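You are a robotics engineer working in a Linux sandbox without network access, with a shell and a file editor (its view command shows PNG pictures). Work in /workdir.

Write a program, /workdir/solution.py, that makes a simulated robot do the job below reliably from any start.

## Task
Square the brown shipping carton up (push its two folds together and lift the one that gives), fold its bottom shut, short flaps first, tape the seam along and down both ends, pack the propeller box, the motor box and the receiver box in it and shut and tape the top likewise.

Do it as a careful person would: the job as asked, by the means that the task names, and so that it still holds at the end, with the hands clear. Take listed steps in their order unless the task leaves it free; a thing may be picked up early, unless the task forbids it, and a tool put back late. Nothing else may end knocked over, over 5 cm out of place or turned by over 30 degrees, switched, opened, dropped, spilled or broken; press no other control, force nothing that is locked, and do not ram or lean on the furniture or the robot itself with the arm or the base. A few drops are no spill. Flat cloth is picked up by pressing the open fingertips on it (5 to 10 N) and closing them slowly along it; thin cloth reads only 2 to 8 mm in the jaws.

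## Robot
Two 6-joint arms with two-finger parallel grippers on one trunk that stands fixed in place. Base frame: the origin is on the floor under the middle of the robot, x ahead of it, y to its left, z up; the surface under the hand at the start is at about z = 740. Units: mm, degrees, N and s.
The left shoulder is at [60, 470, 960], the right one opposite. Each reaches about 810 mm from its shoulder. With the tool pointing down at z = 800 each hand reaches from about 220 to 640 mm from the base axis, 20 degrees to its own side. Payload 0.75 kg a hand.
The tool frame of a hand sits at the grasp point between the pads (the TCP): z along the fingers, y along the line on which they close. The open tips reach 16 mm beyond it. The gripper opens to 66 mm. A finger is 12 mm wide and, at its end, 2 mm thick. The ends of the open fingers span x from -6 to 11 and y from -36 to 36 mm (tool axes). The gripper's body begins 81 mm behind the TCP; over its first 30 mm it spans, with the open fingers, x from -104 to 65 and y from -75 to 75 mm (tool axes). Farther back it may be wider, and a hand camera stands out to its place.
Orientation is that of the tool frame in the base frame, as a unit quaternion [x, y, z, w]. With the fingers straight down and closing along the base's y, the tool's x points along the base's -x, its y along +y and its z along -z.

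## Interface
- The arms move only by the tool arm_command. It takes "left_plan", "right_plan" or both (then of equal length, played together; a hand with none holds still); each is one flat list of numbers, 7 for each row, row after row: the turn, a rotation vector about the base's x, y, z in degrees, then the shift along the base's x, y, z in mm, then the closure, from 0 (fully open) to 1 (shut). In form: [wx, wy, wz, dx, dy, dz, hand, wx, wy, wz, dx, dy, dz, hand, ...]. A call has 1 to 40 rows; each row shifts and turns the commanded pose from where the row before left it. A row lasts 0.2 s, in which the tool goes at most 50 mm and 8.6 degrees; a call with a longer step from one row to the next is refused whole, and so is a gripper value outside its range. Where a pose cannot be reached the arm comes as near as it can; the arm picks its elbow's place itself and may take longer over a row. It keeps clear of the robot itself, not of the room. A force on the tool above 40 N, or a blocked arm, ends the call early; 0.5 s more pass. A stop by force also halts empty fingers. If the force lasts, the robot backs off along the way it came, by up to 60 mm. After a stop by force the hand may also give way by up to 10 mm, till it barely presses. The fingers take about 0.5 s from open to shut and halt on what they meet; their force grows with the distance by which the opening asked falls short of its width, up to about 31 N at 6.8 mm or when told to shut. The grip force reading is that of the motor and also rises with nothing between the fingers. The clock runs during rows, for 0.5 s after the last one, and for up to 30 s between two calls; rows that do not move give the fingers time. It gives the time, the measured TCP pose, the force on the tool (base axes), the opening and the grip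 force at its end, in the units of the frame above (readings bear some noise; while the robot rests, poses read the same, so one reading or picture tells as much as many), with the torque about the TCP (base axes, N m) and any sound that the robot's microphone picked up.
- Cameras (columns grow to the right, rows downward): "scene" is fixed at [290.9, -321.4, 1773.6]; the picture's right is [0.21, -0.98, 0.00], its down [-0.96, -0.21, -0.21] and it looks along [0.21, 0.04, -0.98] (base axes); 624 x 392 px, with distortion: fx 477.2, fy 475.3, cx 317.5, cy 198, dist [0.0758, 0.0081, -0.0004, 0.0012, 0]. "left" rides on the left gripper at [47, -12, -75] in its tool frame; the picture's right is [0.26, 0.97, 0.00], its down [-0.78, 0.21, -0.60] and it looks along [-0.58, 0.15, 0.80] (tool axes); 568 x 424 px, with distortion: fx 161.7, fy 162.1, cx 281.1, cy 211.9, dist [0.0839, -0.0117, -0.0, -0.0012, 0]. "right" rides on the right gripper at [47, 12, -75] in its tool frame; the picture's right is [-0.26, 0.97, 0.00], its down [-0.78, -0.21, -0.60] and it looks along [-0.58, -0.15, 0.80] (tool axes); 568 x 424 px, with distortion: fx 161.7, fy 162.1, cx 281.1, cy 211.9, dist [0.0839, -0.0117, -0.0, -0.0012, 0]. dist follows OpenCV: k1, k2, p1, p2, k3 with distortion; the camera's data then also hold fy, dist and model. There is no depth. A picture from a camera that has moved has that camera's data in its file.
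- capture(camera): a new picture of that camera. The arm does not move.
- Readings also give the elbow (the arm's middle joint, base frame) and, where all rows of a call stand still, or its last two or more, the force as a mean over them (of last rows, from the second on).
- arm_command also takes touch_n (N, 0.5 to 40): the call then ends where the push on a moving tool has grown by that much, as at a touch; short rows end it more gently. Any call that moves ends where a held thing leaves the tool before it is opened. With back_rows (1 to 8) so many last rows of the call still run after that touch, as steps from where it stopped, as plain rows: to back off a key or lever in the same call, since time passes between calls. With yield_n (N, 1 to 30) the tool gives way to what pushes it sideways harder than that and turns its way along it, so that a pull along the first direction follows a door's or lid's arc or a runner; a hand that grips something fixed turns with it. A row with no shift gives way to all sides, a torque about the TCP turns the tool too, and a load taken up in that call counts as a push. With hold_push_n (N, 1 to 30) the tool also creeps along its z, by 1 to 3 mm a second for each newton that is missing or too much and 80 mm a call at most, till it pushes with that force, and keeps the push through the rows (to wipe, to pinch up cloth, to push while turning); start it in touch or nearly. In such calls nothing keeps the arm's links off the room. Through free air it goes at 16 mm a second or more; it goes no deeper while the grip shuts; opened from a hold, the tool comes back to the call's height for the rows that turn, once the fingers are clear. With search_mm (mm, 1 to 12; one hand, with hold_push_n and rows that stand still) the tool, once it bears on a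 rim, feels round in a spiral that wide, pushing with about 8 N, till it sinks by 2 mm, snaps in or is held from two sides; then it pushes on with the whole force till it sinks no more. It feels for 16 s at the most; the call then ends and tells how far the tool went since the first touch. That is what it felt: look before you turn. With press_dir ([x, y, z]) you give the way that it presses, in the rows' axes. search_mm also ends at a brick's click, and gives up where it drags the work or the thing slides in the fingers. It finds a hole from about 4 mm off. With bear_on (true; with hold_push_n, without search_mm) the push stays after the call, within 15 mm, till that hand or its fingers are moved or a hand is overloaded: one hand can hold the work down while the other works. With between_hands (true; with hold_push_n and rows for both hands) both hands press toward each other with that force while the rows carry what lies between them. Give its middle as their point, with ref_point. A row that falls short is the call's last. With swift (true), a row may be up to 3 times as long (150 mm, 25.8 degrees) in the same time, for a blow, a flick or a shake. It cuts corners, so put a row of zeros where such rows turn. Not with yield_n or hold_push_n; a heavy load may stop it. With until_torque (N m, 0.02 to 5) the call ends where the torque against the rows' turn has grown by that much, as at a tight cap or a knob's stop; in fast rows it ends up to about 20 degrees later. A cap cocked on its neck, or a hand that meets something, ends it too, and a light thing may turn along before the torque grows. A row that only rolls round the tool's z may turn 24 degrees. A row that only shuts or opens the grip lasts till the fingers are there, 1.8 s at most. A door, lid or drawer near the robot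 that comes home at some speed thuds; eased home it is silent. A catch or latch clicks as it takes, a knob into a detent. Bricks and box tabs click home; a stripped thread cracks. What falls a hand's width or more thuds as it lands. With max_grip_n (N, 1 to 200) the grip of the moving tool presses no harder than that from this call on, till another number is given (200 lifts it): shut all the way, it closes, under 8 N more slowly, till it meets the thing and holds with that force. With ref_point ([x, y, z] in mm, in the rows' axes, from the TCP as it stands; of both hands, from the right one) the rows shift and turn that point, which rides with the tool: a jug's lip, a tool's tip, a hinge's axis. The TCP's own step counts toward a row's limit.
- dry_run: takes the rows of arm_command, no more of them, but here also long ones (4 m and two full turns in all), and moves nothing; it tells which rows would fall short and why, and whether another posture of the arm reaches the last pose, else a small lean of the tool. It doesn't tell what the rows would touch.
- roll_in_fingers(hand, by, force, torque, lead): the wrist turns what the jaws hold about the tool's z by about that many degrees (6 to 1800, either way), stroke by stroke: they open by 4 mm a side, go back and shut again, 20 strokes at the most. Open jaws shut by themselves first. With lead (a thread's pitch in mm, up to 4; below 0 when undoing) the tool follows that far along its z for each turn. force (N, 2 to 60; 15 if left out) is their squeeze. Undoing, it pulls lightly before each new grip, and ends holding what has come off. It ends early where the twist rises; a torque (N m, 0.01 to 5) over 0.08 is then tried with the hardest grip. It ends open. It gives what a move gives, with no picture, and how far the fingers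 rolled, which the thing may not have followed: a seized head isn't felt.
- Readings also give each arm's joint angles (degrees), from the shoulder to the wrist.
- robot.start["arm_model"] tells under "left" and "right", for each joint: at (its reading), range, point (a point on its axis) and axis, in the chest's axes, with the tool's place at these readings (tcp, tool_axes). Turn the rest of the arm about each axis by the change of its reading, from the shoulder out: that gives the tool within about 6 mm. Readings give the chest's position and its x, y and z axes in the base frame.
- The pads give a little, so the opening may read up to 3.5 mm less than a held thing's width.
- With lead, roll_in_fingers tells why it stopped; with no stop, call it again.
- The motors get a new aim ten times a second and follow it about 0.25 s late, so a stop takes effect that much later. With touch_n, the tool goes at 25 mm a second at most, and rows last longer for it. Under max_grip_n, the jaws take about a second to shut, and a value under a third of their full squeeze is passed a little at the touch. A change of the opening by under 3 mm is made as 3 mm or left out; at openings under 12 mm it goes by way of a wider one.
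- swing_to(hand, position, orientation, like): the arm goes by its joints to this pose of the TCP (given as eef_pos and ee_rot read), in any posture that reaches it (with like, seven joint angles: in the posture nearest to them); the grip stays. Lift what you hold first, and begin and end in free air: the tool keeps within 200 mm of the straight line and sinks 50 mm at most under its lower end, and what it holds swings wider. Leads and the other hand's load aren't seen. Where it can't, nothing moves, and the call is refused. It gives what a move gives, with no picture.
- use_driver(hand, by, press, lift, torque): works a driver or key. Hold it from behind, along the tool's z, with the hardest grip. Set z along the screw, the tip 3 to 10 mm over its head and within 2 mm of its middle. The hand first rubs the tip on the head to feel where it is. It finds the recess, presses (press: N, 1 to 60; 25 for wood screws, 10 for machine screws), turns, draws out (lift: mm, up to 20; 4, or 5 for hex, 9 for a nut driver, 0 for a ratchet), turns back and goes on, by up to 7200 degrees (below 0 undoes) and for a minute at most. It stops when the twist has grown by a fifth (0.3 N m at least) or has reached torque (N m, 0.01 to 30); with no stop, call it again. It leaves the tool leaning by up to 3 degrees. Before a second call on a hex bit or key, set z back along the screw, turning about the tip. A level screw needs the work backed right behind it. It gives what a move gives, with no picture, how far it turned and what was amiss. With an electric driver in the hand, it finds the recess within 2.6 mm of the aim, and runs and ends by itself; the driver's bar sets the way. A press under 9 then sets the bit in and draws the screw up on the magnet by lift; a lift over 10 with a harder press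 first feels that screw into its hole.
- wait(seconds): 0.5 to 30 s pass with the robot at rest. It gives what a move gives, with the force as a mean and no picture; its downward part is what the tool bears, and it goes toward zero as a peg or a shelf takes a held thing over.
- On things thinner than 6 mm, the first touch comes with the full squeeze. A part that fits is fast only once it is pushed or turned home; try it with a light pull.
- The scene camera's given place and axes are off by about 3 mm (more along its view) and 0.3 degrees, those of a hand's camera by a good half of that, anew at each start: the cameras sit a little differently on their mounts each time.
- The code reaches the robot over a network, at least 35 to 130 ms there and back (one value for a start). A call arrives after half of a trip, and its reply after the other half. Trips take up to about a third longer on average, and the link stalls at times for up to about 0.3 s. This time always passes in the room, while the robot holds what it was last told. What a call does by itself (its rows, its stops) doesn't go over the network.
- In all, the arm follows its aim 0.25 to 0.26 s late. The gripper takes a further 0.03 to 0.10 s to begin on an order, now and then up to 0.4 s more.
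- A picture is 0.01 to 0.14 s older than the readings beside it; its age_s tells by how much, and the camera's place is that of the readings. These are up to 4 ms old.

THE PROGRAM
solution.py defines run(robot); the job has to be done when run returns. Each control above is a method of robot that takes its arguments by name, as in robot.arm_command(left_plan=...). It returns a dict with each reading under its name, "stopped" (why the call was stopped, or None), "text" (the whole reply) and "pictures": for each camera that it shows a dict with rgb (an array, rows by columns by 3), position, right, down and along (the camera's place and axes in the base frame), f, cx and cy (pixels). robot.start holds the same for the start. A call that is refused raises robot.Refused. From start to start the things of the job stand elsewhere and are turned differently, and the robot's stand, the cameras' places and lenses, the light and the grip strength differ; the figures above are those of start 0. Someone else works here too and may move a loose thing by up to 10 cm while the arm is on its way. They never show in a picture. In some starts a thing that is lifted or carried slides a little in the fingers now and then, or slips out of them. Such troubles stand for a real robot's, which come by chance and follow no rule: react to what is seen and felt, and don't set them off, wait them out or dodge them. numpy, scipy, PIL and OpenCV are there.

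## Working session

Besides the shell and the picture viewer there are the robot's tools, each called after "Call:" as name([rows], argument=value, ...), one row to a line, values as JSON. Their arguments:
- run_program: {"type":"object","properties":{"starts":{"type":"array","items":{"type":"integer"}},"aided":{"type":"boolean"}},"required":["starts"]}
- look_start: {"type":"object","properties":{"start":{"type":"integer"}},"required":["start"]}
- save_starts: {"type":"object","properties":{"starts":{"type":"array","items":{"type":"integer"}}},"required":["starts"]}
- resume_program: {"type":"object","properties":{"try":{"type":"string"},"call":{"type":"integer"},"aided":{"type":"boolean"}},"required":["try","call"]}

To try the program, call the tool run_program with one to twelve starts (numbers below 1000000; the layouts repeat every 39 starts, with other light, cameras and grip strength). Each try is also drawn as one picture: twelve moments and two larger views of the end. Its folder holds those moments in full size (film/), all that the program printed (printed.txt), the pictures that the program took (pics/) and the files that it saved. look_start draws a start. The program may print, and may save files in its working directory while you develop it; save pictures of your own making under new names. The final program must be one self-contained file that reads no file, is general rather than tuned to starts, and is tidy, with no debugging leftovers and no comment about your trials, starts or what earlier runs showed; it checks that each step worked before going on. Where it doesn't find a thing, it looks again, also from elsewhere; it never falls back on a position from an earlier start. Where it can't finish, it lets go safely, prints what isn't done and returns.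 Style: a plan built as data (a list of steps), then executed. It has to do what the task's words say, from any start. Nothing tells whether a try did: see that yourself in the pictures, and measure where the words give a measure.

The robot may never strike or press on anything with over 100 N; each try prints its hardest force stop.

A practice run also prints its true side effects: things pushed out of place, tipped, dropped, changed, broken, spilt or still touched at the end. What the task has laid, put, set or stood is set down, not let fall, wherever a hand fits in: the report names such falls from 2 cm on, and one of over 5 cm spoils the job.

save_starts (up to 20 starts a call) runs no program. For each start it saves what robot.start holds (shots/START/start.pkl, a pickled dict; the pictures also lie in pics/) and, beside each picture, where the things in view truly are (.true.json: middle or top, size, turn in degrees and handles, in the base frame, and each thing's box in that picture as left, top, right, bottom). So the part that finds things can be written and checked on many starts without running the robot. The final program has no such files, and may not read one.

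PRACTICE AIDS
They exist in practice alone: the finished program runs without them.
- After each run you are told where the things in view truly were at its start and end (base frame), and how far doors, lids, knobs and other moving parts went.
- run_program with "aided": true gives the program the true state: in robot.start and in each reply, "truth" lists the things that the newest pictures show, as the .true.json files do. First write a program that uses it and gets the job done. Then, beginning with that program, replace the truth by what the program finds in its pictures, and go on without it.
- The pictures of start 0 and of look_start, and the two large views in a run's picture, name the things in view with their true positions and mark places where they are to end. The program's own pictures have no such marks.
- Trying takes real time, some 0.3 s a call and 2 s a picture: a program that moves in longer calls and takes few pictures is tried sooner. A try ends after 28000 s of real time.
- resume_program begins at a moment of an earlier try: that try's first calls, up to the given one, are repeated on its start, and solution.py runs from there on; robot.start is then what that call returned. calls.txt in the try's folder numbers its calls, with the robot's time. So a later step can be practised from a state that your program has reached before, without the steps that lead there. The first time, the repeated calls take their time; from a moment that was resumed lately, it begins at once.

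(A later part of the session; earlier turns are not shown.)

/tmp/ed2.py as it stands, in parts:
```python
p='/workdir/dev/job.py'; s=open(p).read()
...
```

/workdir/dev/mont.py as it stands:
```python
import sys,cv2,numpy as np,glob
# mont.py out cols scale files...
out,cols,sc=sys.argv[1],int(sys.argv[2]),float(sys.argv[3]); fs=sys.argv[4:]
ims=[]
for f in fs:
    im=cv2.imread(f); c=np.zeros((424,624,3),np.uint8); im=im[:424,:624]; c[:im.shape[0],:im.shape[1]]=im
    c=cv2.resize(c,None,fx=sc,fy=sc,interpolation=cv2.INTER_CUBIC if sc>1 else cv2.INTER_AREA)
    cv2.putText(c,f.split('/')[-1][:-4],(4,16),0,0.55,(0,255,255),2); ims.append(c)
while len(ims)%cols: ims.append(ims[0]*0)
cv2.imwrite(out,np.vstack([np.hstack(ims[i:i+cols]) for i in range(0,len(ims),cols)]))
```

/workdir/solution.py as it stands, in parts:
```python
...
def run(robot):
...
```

View /tmp/ends.png

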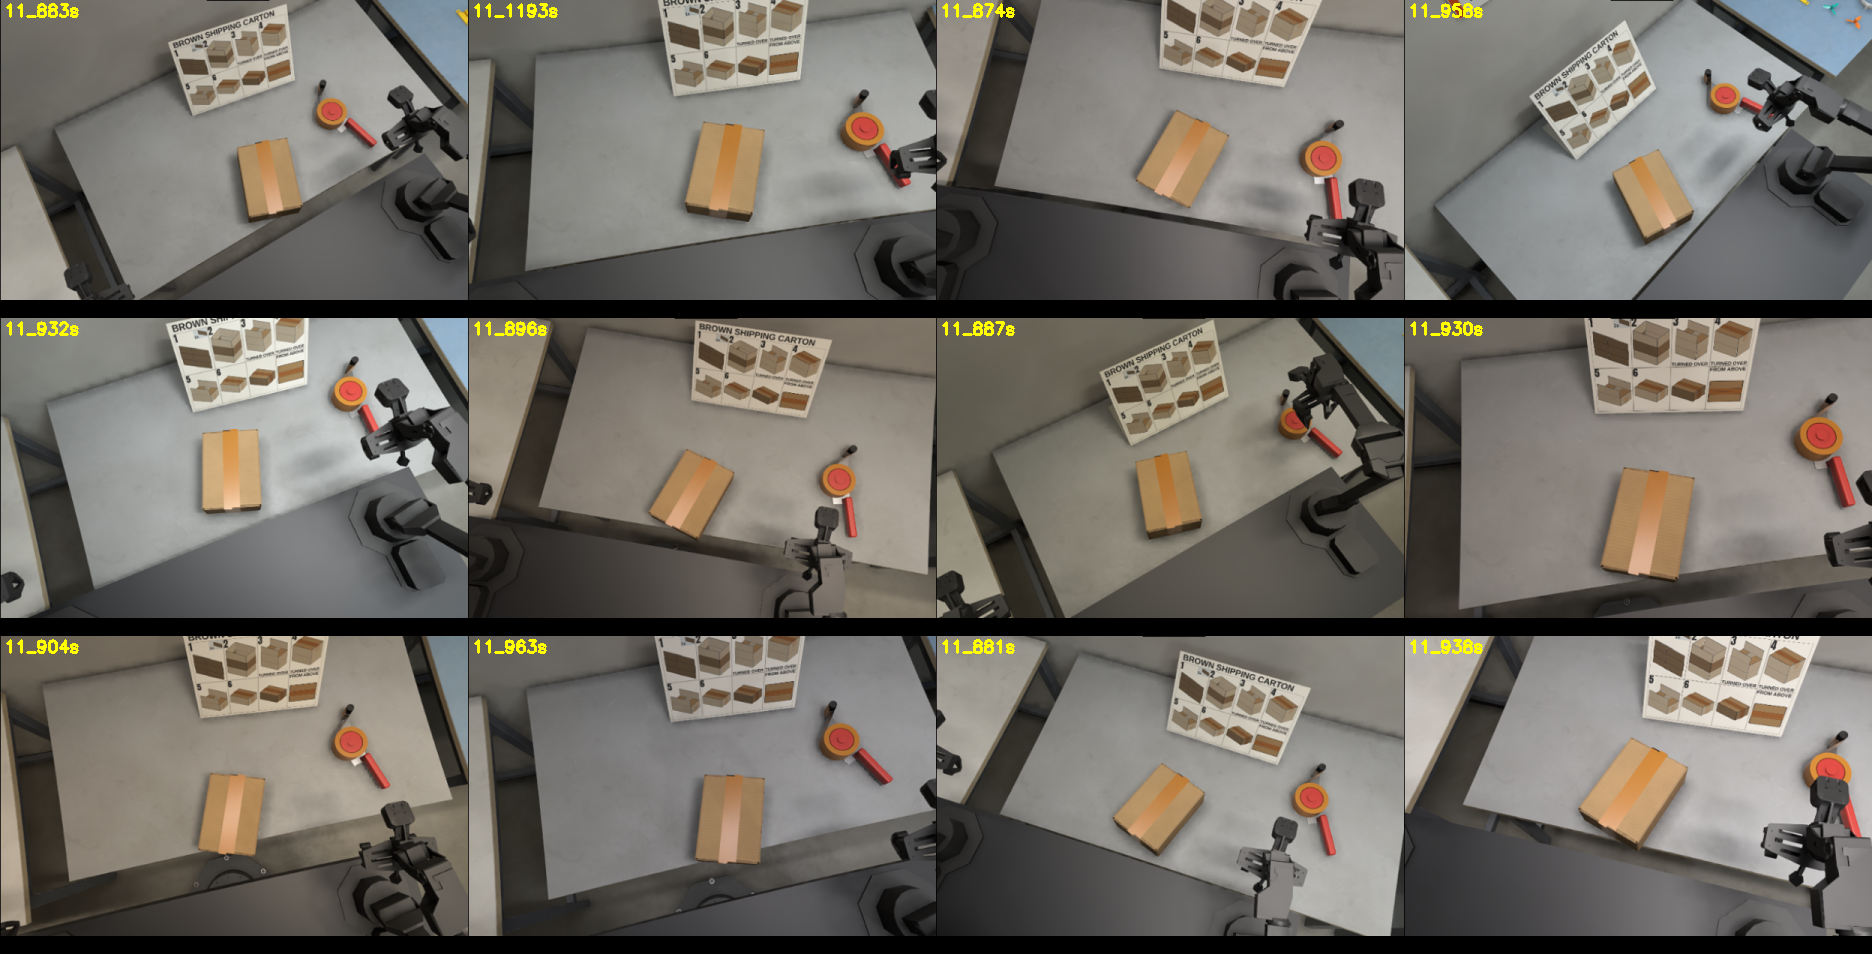

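View /workdir/runs/132_start282/film.png

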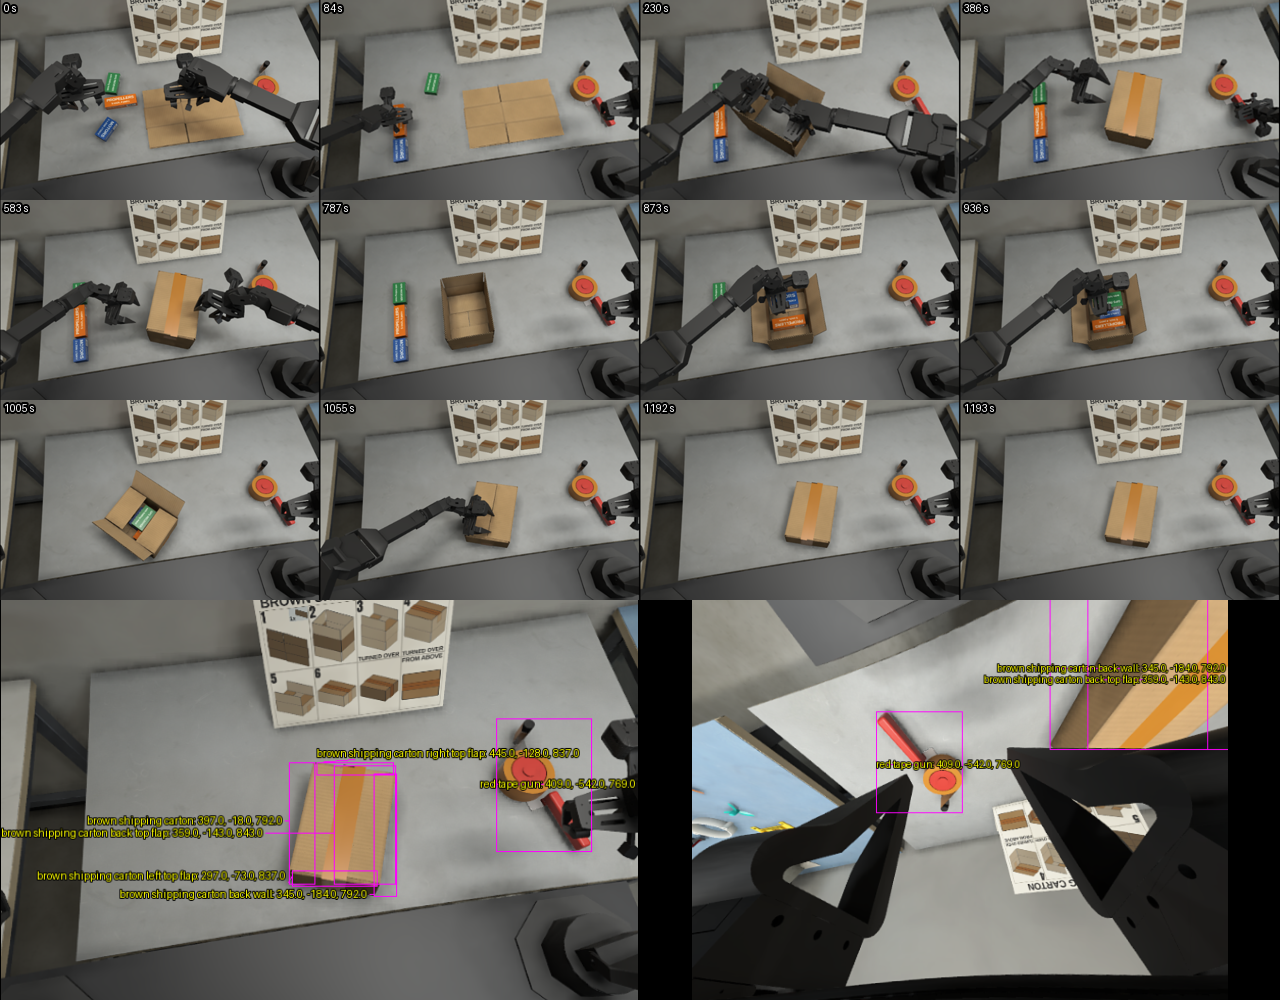

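View /workdir/runs/132_start285/film.png

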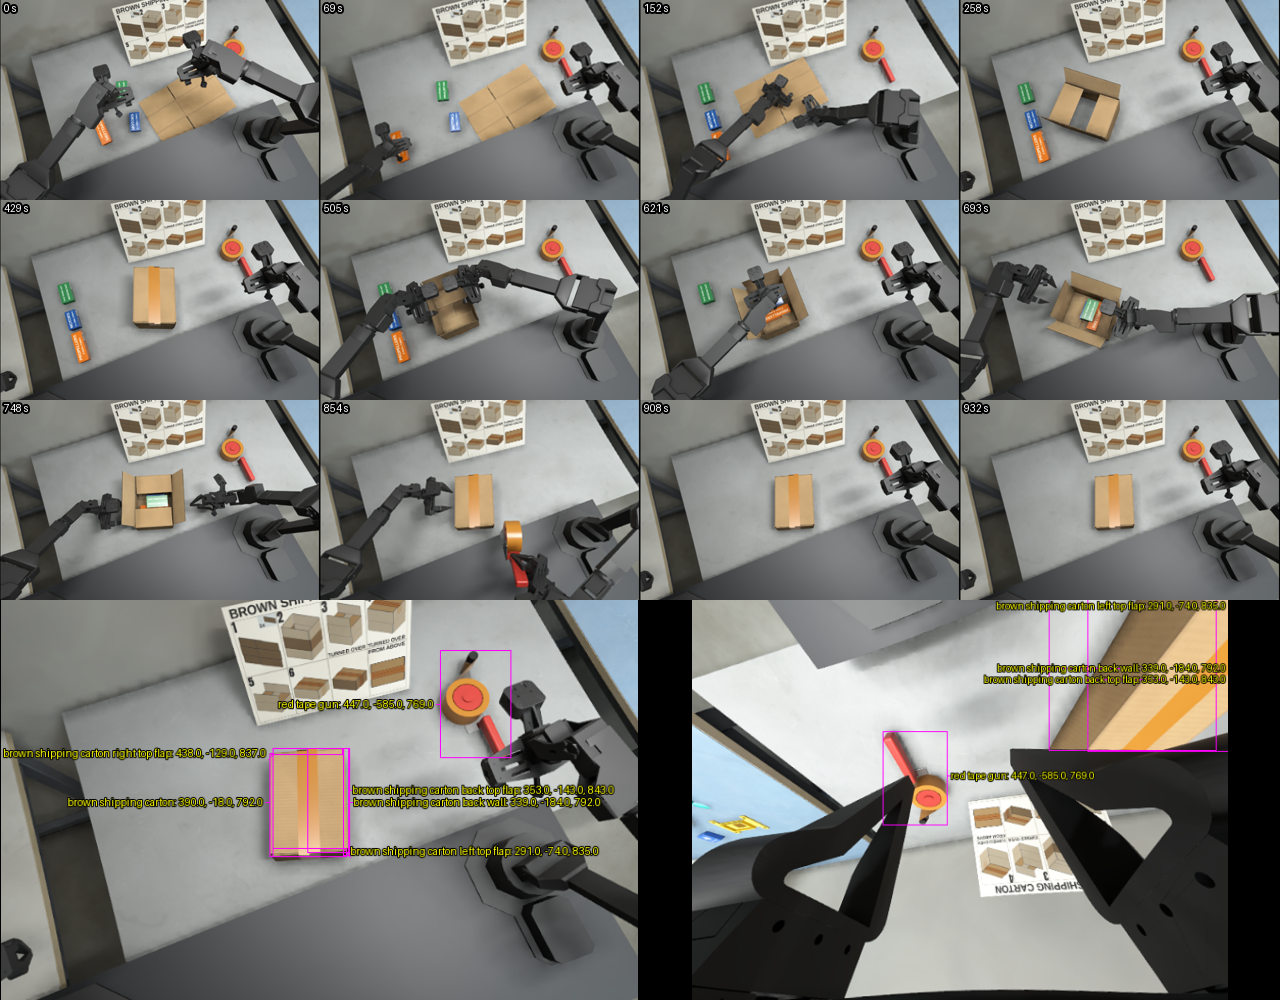

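```bash
cd /workdir && python3 - <<'E'
import glob,re,subprocess
fs=[]
for s in range(281,293):
    d=f'runs/132_start{s}/pics/'
    key=lambda p:int(re.search(r'/(\d+)_',p[len(d)-1:]).group(1))
    l=sorted(glob.glob(d+'*_left.png'),key=key)[-1]; r=sorted(glob.glob(d+'*_right.png'),key=key)[-1]
    fs+=[l,r]; print(l,r)
subprocess.run(['python3','dev/mont.py','/tmp/tails.png','6','0.56']+fs)
E
grep -n "^def \|^class \|^PLAN" solution.py | sed -n 1,400p | awk -F'[ (]' '{printf "%s %s; ", $1, $2}'
```

```text
runs/132_start281/pics/555_left.png runs/132_start281/pics/558_right.png
runs/132_start282/pics/746_left.png runs/132_start282/pics/749_right.png
runs/132_start283/pics/546_left.png runs/132_start283/pics/549_right.png
runs/132_start284/pics/579_left.png runs/132_start284/pics/582_right.png
runs/132_start285/pics/556_left.png runs/132_start285/pics/559_right.png
runs/132_start286/pics/563_left.png runs/132_start286/pics/566_right.png
runs/132_start287/pics/554_left.png runs/132_start287/pics/565_right.png
runs/132_start288/pics/564_left.png runs/132_start288/pics/567_right.png
runs/132_start289/pics/563_left.png runs/132_start289/pics/566_right.png
runs/132_start290/pics/597_left.png runs/132_start290/pics/600_right.png
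runs/132_start291/pics/550_left.png runs/132_start291/pics/553_right.png
runs/132_start292/pics/561_left.png runs/132_start292/pics/564_right.png
23:class Trouble; 29:def unit; 33:def level; 37:def cs; 41:def wrap; 45:def turn; 49:def rotvec; 53:def heading; 57:def bearing; 61:def at; 65:def tool; 72:def lowest; 77:def leaning; 94:def forward; 101:def inverse; 120:def give; 130:def ease; 138:class Arm:; 209:class Body:; 299:class View:; 353:def rectangle; 358:def best_rectangle; 373:def warmth; 377:def brown; 382:def dark; 388:def entry; 399:def rim; 411:def block; 420:def placed; 424:def skin; 429:def distance; 435:def seek; 458:def outline; 485:def match; 519:def carton_axes; 525:def carton; 543:def blank; 548:def standing; 558:def silhouette; 566:def card_map; 572:def shear_seen; 583:def match_carton; 588:def find_carton; 603:def taped; 620:def gaps; 624:def mount_error; 641:def joint_errors; 670:class Eyes:; 698:def table_grey; 704:def find_blank; 715:def table_edges; 729:def find_leaflet; 739:def leaflet; 750:def tint; 757:def parcel; 762:def lying; 766:def tipped; 772:def paint; 777:def find_box; 815:def inside_shares; 833:def orange; 838:def red; 843:def gun_edges; 860:def match_gun; 883:def find_gun; 904:def best_pattern; 914:def find_overturned_gun; 928:def find_gun_on_edge; 940:def plate_side; 962:def lookout; 967:def survey_poses; 982:def pressing; 988:def reaching; 998:def flap_grip; 1014:def room; 1022:def roomiest; 1028:def limb; 1036:def whole_arm; 1041:def resting_pose; 1053:def route; 1078:def wall_lookouts; 1094:def slant; 1104:def gun_way; 1111:def easy_gun_way; 1120:def handy_gun_place; 1127:def handle_grip; 1142:def gun_pose; 1159:def wall_grips; 1169:def box_grip; 1175:def leaning_box_grip; 1183:def drags; 1200:def top_drags; 1218:def apart; 1223:def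 together; 1236:class Job:; 2210:PLAN =; 2232:def perform; 2256:def run; 
```

View /tmp/tails.png

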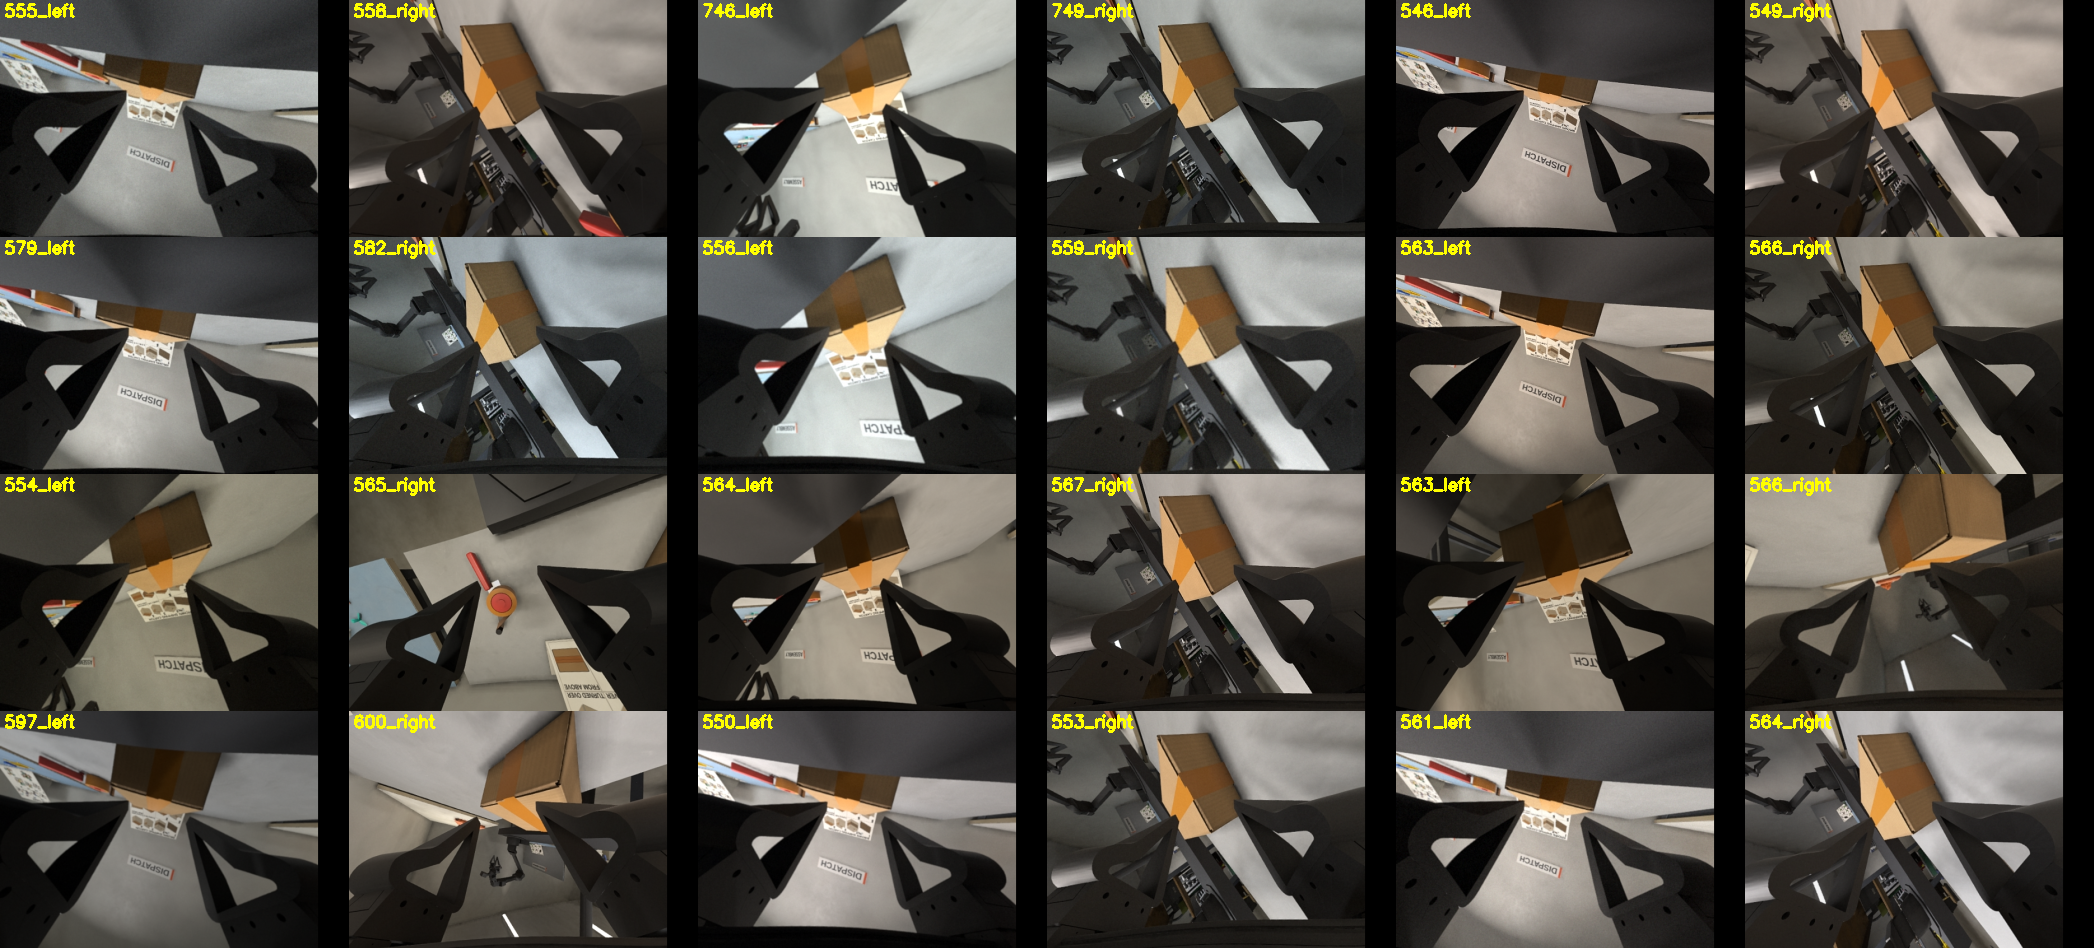

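```bash
cd /workdir && sed -n '/^def taped/,/^def gaps/p;/^def wall_lookouts/,/^def slant/p' solution.py; grep -n "    def " solution.py | sed -n '/^12[3-9]\|^1[3-9][0-9][0-9]\|^2[0-9][0-9][0-9]/p' | awk '{printf "%s%s ", $1, $3}'; echo; sed -n '2205,2264p' solution.py; ls runs/132_start282/pics/*.png | sed 's/.*\///;s/.png//' | awk -F_ '$1>200 && $1<520' | tr '\n' ' '; echo; ls runs/132_start287/pics/*.png | tail -8
```

```text
def taped(view, start, along, across, length):
    """The share of a line on the carton that has the two edges of a tape on either side of it."""
    s, t = np.mgrid[0:length:2, -46:47][..., None]
    rgb = np.log(cv2.blur(view.colours(start + s * along + t * across), (3, 3)) + 10)
    step = rgb[:, 9:] - rgb[:, :-9]
    return ((step[:, :-TAPE] * step[:, TAPE:]).sum(2) < -0.005).mean(0).max()


# ---------------------------------------------------------------- the cameras

# Edges of the open fingers as the right hand's camera sees them (tool axes): from, to, outward.
FINGER_EDGES = A([
    [[9.1, -36.8, 12.7], [13.8, -47.2, -10.7], X], [[-2.8, -33.4, 8.8], [-7.8, -33.3, -14.8], -X],
    [[9.9, 37.1, 9.9], [14.0, 46.8, -11.4], X], [[-2.0, 32.5, 5.2], [-4.6, 32.5, -23.1], -X],
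    [[5.1, -33.2, 15.7], [2.2, -33.2, 15.7], Z], [[6.4, 32.5, 15.7], [2.8, 32.5, 15.7], Z]])


def gaps(view, error, points, seen, normal):
def wall_lookouts(hand, mount, spot, outward, solids):
    """Poses, the best first, in which a hand's camera sees a spot on a wall above its fingers."""
    place, axes = mount
    options = []
    for swing, rise, reach, roll in product((0, -25, 25, -50, 50), (20, 35, 50), (140, 190), range(0, 360, 30)):
        back = -slant(bearing(-outward) + swing, 90 - rise)
        R = turn(roll * back) @ tool(-back, Z) @ tool(axes @ [0, -0.5, 1], Y).T
        eye = spot + reach * back
        p = eye - R @ place
        if ease(hand, p, R) > 10 and entry(solids, eye, A([spot + 4 * outward - 20 * Z - eye]))[0] > 1:
            free = distance(skin(limb(hand, inverse(hand, p, R), []), 30), solids)
            if free > 15:
                options.append((min(free, 30) + 15 * back @ outward, p, R))
    return [option[1:] for option in sorted(options, key=lambda option: -option[0])]


def slant(yaw, lean):
1239:__init__(self, 1252:station(self, 1259:rim_middle(self): 1262:fixtures(self): 1265:obstacles(self, 1275:travel(self, 1284:arms(self, 1289:glimpse(self, 1297:approach(self, 1308:withdraw(self, 1312:resting(self, 1315:recover(self): 1342:unload(self, 1347:views(self, 1360:see_blank(self): 1368:see_carton(self, 1376:see_box(self, 1386:sight_gun(self, 1400:see_gun(self, 1407:calibrate(self): 1420:survey(self): 1434:cramped(self): 1441:make_room(self): 1457:roomy(self): 1462:draw_by_top(self, 1472:draw_near(self, 1503:grip_for(self, 1510:make_handy(self, 1523:pick(self, 1561:lower(self, 1569:release(self, 1578:row(self): 1582:free_place(self, 1593:lay_flat(self): 1616:set_down(self, 1635:park(self, 1643:clear_table(self): 1649:table_clear(self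): 1656:inside(self, 1661:pack(self, 1674:close_up(self): 1693:packed(self, 1702:drag(self, 1713:place_blank(self): 1728:opening_grips(self, 1740:catch_flap(self): 1769:pull_open(self): 1795:stands(self): 1803:fold_grips(self, 1814:push_folds(self): 1844:square_up(self): 1852:square(self): 1857:fold_short(self): 1890:short_flaps_down(self): 1893:slide(self, 1900:grips(outward, 1907:worth(choice): 1926:fold_long(self): 1931:on_flap(inward, 1936:left(bend, 1941:right(bend, 1974:grasp_handle(self, 1981:fetch_handle(self, 1990:move_gun(self, 1999:tip_gun(self): 2008:drag_gun(self, 2024:swing_gun(self): 2033:take_gun(self): 2056:feel_gun(self): 2060:pose(slip): 2071:roller_at(self, 2077:roll(self, 2086:tape(self): 2106:end_stroke(self): 2118:return_gun(self): 2128:tidy_up(self): 2134:tidy(self): 2139:sealed(self): 2146:tape_shows(self): 2163:turn_over(self): 2178:turned(self): 2181:spread_flaps(self): 2199:flaps_spread(self): 2234:call(method, 
# A stage is a list of steps and a check, each given as a method of Job with its arguments.
# A stage without a check is made of steps that raise Trouble where they fail.
Stage = namedtuple("Stage", "title steps check")
SEAL = [(Job.slide, "seam"), (Job.fold_long,), (Job.take_gun,), (Job.tape,), (Job.return_gun,)]
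PACK = {name: Stage(f"pack the {name}", [(Job.slide, "packing"), (Job.pack, name)], (Job.packed, name)) for name in BOXES}
PLAN = [
    Stage("calibrate the arms", [(Job.calibrate,)], None),
    Stage("find the things", [(Job.survey,)], None),
    Stage("make room", [(Job.make_room,)], (Job.roomy,)),
    Stage("set the boxes aside", [(Job.clear_table,)], (Job.table_clear,)),
    Stage("open the flat carton", [(Job.place_blank,), (Job.catch_flap,), (Job.pull_open,)], (Job.stands,)),
    Stage("square the carton up", [(Job.square_up,)], (Job.square,)),
    Stage("fold the bottom's short flaps", [(Job.slide, "short flaps"), (Job.square_up,), (Job.fold_short,)], (Job.short_flaps_down,)),
    Stage("shut and tape the bottom", SEAL, (Job.sealed,)),
    Stage("turn the carton over", [(Job.turn_over,)], (Job.turned,)),
    Stage("spread the top's long flaps", [(Job.spread_flaps,)], (Job.flaps_spread,)),
    PACK["propeller box"],
    PACK["motor box"],
    Stage("push the two boxes together", [(Job.close_up,)], None),
    PACK["receiver box"],
    Stage("fold the top's short flaps", [(Job.slide, "short flaps"), (Job.fold_short,)], (Job.short_flaps_down,)),
    Stage("shut and tape the top", SEAL, (Job.sealed,)),
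    Stage("put the tape gun back and clear the hands", [(Job.tidy_up,)], (Job.tidy,)),
]
TRIES = 5


def perform(job, stage):
    """Do a stage till its check holds, TRIES times at most."""
    def call(method, *arguments):
        return method(job, *arguments)

    troubled = False
    for _ in range(TRIES):
        try:
            if troubled:
                job.recover()
                if stage.check and call(*stage.check):
                    return True
            troubled = False
            for step in stage.steps:
                call(*step)
            if not stage.check or call(*stage.check):
                return True
            print(f"{stage.title}: it did not work")
        except (Trouble, job.robot.Refused) as trouble:
            print(f"{stage.title}: {trouble}")
            troubled = True
    return False


def run(robot):
    job = Job(robot)
    for index, stage in enumerate(PLAN):
        if not perform(job, stage):
            with suppress(Trouble, robot.Refused):
                job.recover()
            print("Not done:", "; ".join(left.title for left in PLAN[index:]))
            return
        print("Done:", stage.title)
204_scene 206_right 214_right 217_right 221_right 223_right 226_right 228_right 230_right 232_right 234_right 236_right 239_right 241_right 244_right 246_right 248_right 250_right 252_right 254_right 256_right 258_right 260_right 262_right 264_right 266_right 269_right 279_right 282_scene 283_scene 285_left 287_left 289_left 294_scene 304_scene 306_right 312_right 316_right 320_right 322_right 324_right 326_right 328_right 330_right 332_right 334_right 337_right 340_right 342_right 344_right 346_right 348_right 350_right 352_right 354_right 356_right 358_right 360_right 362_right 364_right 366_right 376_right 380_scene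 381_scene 383_left 385_left 387_left 391_scene 402_scene 405_right 410_right 413_right 419_right 421_right 423_right 425_right 427_right 429_right 431_right 433_right 436_right 438_right 440_right 442_right 444_right 446_right 448_right 450_right 452_right 455_right 457_right 459_right 461_right 463_right 465_right 476_right 479_scene 480_scene 482_left 485_right 491_scene 502_scene 506_scene 512_scene 514_left 
runs/132_start287/pics/551_scene.png
runs/132_start287/pics/552_scene.png
runs/132_start287/pics/554_left.png
runs/132_start287/pics/557_right.png
runs/132_start287/pics/559_scene.png
runs/132_start287/pics/561_right.png
runs/132_start287/pics/563_scene.png
runs/132_start287/pics/565_right.png
```

```bash
cd /workdir && sed -n '2071,2162p' solution.py; P=runs/132_start282/pics; python3 dev/mont.py /tmp/m.png 4 0.85 $P/283_scene.png $P/285_left.png $P/287_left.png $P/289_left.png $P/381_scene.png $P/383_left.png $P/385_left.png $P/387_left.png $P/480_scene.png $P/482_left.png $P/485_right.png runs/132_start287/pics/557_right.png
```

```text
    def roller_at(self, along, up, pitch, forward_push=0, upward_push=0):
        travel = heading(self.carton[2])
        roller = self.top + along * travel + up * Z + self.drift * np.cross(Z, travel)
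        pose = gun_pose(roller, travel, pitch, GUN_GRIP + self.slip[:3], turn(self.slip[3:]) @ GUN_TOOL)
        return *pose, None, forward_push * travel + upward_push * Z

    def roll(self, way):
        """Lead the roller along a way, keeping it on the seam. Returns how far above the top it ends."""
        for step in way:
            self.body.move(right=self.roller_at(*step), speed=8)
            self.rips += self.body.heard.count("rip")
            roller = self.feel_gun() - self.top
            self.drift -= 0.6 * roller @ heading(self.carton[2] + 90)
        return roller[2]

    def tape(self):
        """Up the far end, along the seam and down the near end in one stroke, while the left hand holds the carton."""
        body, along, across, self.drift = self.body, heading(self.carton[2]), heading(self.carton[2] + 90), 0
        p, R, *_ = self.roller_at(-160, -43, 88)
        self.travel(right=(p + 130 * across + 40 * Z, R))
        body.go(right=(p,), speed=20, within=3)
        self.feel_gun()
        body.go(right=self.roller_at(-146, -43, 88), speed=8)
        self.roll(START_WALL)
        aside = -66 * across - 30 * along
        body.move(left=[body.shift("left", *step) for step in (
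            (0, None, NO_PUSH), (18 * Z,), (18 * Z + aside,), (aside,), (aside, None, -14 * Z))], speed=14)
        self.rips = 0
        self.roll(SEAM)
        if self.rips > 1:  # tape that has not caught on the carton is not heard to leave the roll
            self.end_stroke()
        off = self.roller_at(160, 50, 50)
        body.move(right=[off, (off[0] + 130 * across + 20 * Z,)], speed=14)
        body.move(left=[body.shift("left", 0, None, NO_PUSH), body.shift("left", 60 * Z + aside / 2)], speed=20)

    def end_stroke(self):
        """Lead the tape round the near edge and down the wall, and cut it there."""
        if self.roll(CORNER) > -3:
            self.roll(WIDE_CORNER)
        self.roll(END_WALL)
        for step in CUT:
            self.roll([step])
            if self.body.heard[-1:] == ["snap"]:
                break
        self.stroked = True
        self.body.move(right=self.roller_at(160, -30, 55), speed=14)

    def return_gun(self):
        body, (place, way) = self.body, self.way_back
        self.travel(right=way[0])
        body.move(right=way[1:-1], speed=9)
        self.unload("right")
        self.gun, self.tilt = place, 0
        body.move(right=(None, None, 0.2), hold=3)
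        body.move(right=way[-1], speed=15)
        self.see_gun("right")

    def tidy_up(self):
        for _ in range(8):
            if self.tidy():
                break
            self.move_gun(self.gun_home)

    def tidy(self):
        """Whether the gun lies as it was found. This leaves the hands clear."""
        off = self.see_gun(None) - self.gun_home
        return not self.tilt and norm(off[:2]) < 25 and abs(wrap(off[2])) < 16

    def sealed(self):
        """Whether the long flaps stay shut under tape; without it they spring half open."""
        if min(self.see_carton()[[4, 6]]) > 78 and self.stroked and self.tape_shows():
            return True
        self.carton[[4, 6]] = self.carton[[4, 6]].clip(max=53)
        return False

    def tape_shows(self):
        """Whether the tape shows along the seam and down both ends."""
        top, along, across = self.rim_middle() + BOARD * Z, heading(self.carton[2]), heading(self.carton[2] + 90)
        shares = [taped(self.eyes.look(), top - 110 * along, along, across, 220)]
        for hand, side in SIDE.items():
            edge = top + side * (LONG / 2 + BOARD) * along
            seen = []
            for pose in wall_lookouts(hand, self.eyes.mounts[hand], edge - 25 * Z, side * along, self.obstacles())[:9:4]:
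                if min(shares) > 0.7 and max(seen, default=0) <= 0.7:
                    self.travel(**{hand: (*pose, 0)}, within=99)
                    seen.append(taped(self.eyes.look(hand), edge - 14 * Z, -Z, across, 20))
            shares.append(max(seen, default=1))
            self.withdraw(hand)
        return min(shares) > 0.7

    # ------------------------------------------------------------ turning over
```

View /tmp/m.png

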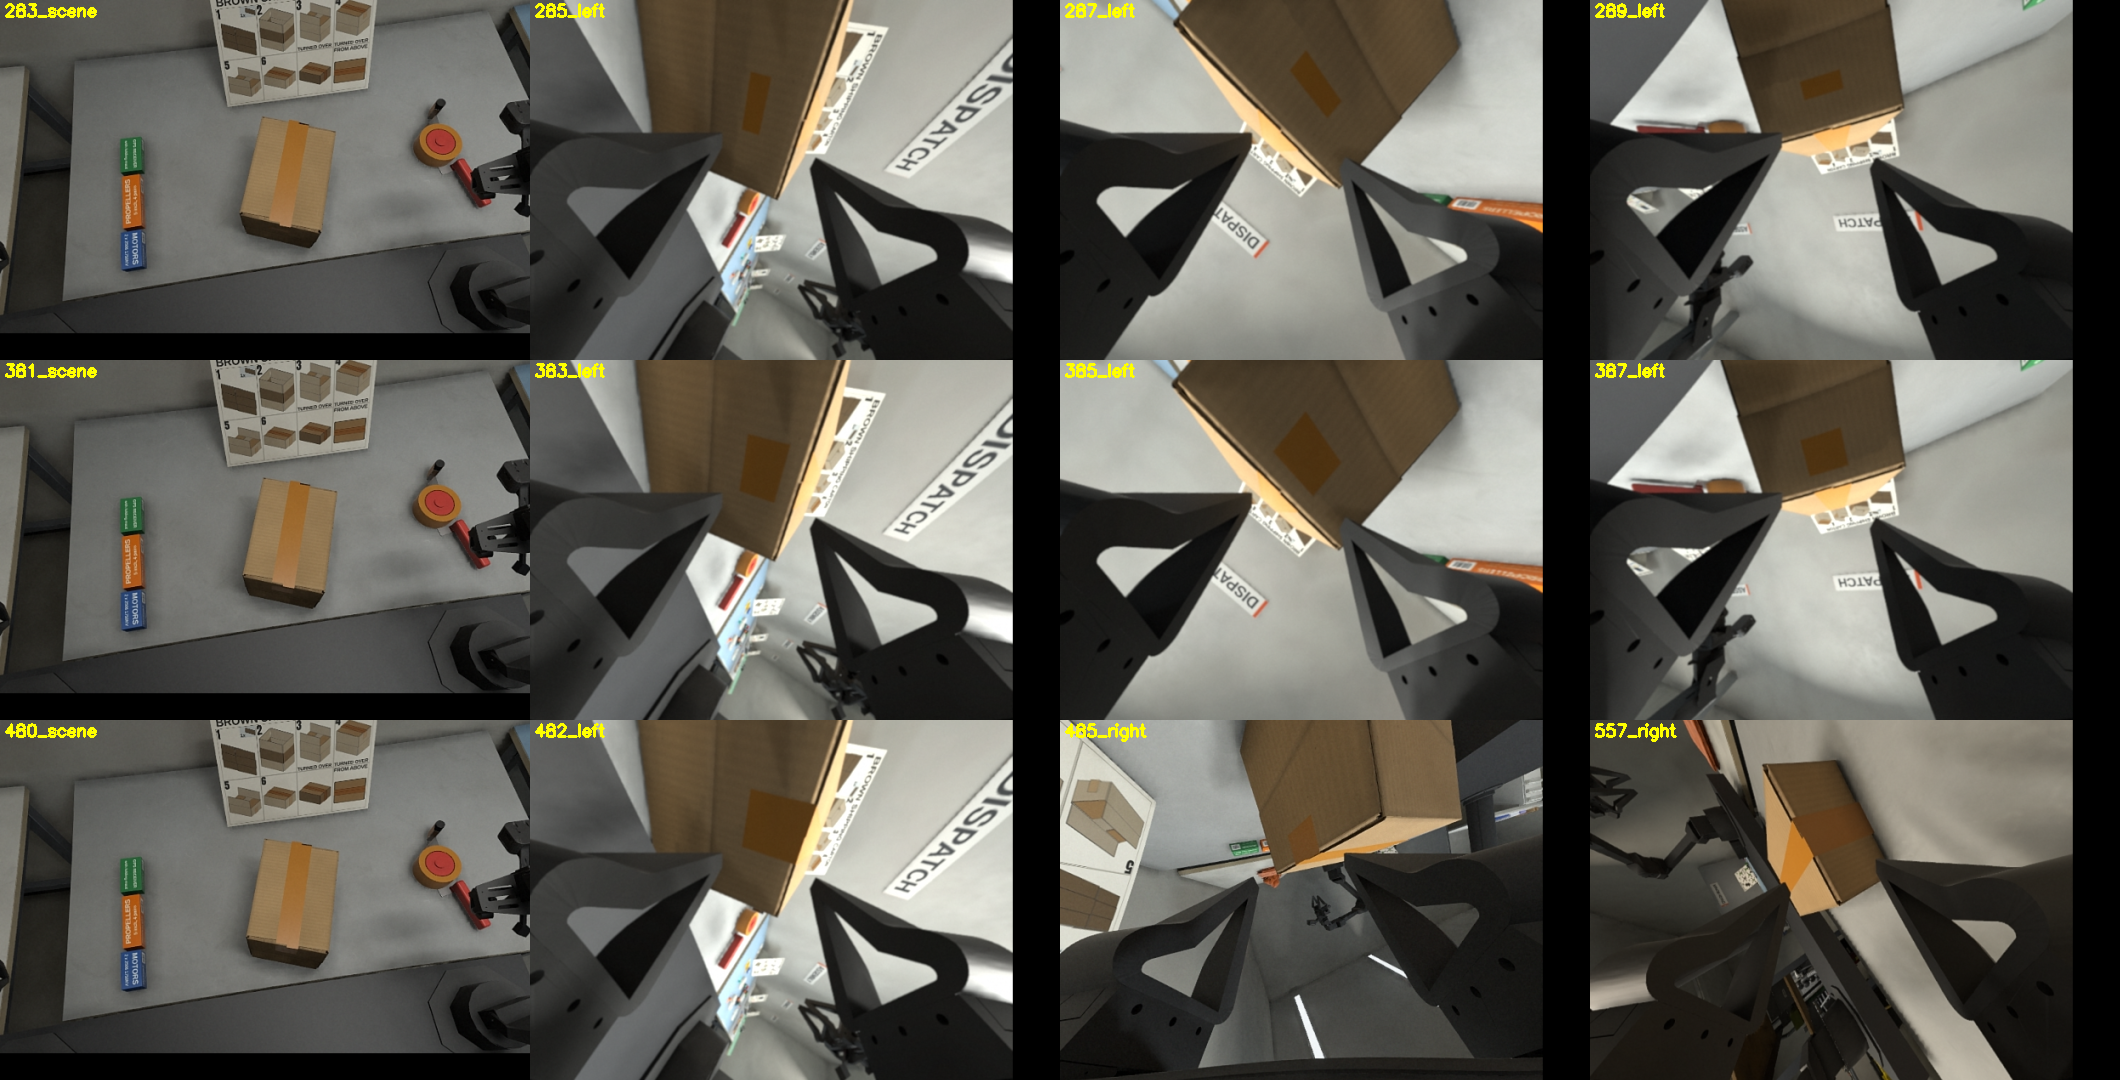

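```bash
cd /workdir && python3 - <<'E'
import glob,re,subprocess,os
fs=[];inside=[]
for s in range(281,293):
    d=f'runs/132_start{s}/pics/'
    ps=sorted(glob.glob(d+'*.png'),key=lambda p:int(os.path.basename(p).split('_')[0]))
    kinds=''.join(os.path.basename(p).split('_')[1][0] for p in ps)
    hits=[m for m in re.finditer(r'r{12,}s?[rs]{0,10}?ss(l+)(r+)s',kinds)]
    m=hits[-2] if len(hits)>1 else hits[0]
    l,r=ps[m.end(1)-1],ps[m.end(2)-1]
    print(s,len(hits),os.path.basename(l),os.path.basename(r)); fs+=[l,r]
    film=sorted(glob.glob(f'runs/132_start{s}/film/*.png'))
    inside+=[film[7],film[8]]
subprocess.run(['python3','dev/mont.py','/tmp/tails.png','6','0.52']+fs)
subprocess.run(['python3','dev/mont.py','/tmp/in.png','6','0.52']+inside)
E
cmp solution.py runs/132_start292/solution.py && echo same; grep -n "open(\|imwrite\|pickle\|truth\|sleep" solution.py; grep -n "#" solution.py | grep -v -- "----" | cut -c1-170
```

```text
281 2 290_left.png 293_right.png
282 2 482_left.png 485_right.png
283 2 285_left.png 288_right.png
284 2 293_left.png 296_right.png
285 2 288_left.png 291_right.png
286 2 306_left.png 309_right.png
287 2 293_left.png 296_right.png
288 2 302_left.png 305_right.png
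289 2 304_left.png 307_right.png
290 2 333_left.png 336_right.png
291 2 297_left.png 300_right.png
292 2 301_left.png 304_right.png
same
1769:    def pull_open(self):
146:        self.astray = False  # whether a row has fallen short, so that the commanded pose is in doubt
386:# A solid is an array of four rows: a corner and the three edges that leave it.
613:# Edges of the open fingers as the right hand's camera sees them (tool axes): from, to, outward.
791:        for shift in (0, 15 * np.sign(across @ (guess - view.place)) * across):  # a side that faces the camera draws a guess to it
821:    lit = plan.max(2) > 70  # not hidden by a finger
994:# Where along the carton the hands pinch its long bottom flaps, how far from the crease, and how they are fanned there.
1133:# An overturned gun is hoisted by its tail till it hangs; then it is swung ahead, its head set on the table, and its tail
1134:# drawn back and down. Each step tells how far ahead the hand is, how far up, and its lean.
1148:# The roller's way over the carton: along the seam, above the top, the gun's pitch, the push along and the push up.
1209:# The boxes go across the middle of the carton, two below and one on top, so that the short flaps can swing past them.
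1210:# For each: the hand's lean and how far from the box's middle it holds, then the box's way (along, across, up).
1214:CLOSE_UP = [(-30, 0, 210), (-74, 2, 75), (-74, 2, 46), (-48, 2, 46), (-58, 2, 52), (-30, 0, 210)]  # the way of the fingers' sides
1227:# Where both hands reach the carton for each kind of work, and how that place moves with each mm the table stands farther off.
1243:        self.flat = self.carton = self.gun = self.leaflet = None  # where the things were last seen
1244:        self.boxes, self.kinds = {}, dict(BOXES)  # where the boxes lie, and which way up
1246:        self.loads = {hand: [] for hand in HANDS}  # the solids that each hand carries, in its axes
1249:        self.tilt = 0  # of the gun about its length: 90 or -90 while it stands on edge, 180 while it lies overturned
1403:            self.gun_home = place  # someone else has put it there
1747:        steepness = np.interp(self.flat[0], (404, 425), (69, 62))  # the greater, the nearer the robot's stand is
1885:        for hand, side in SIDE.items():  # a flap springs back the farther, the more its hand fell short
2100:        if self.rips > 1:  # tape that has not caught on the carton is not heard to leave the roll
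2205:# A stage is a list of steps and a check, each given as a method of Job with its arguments.
2206:# A stage without a check is made of steps that raise Trouble where they fail.
```

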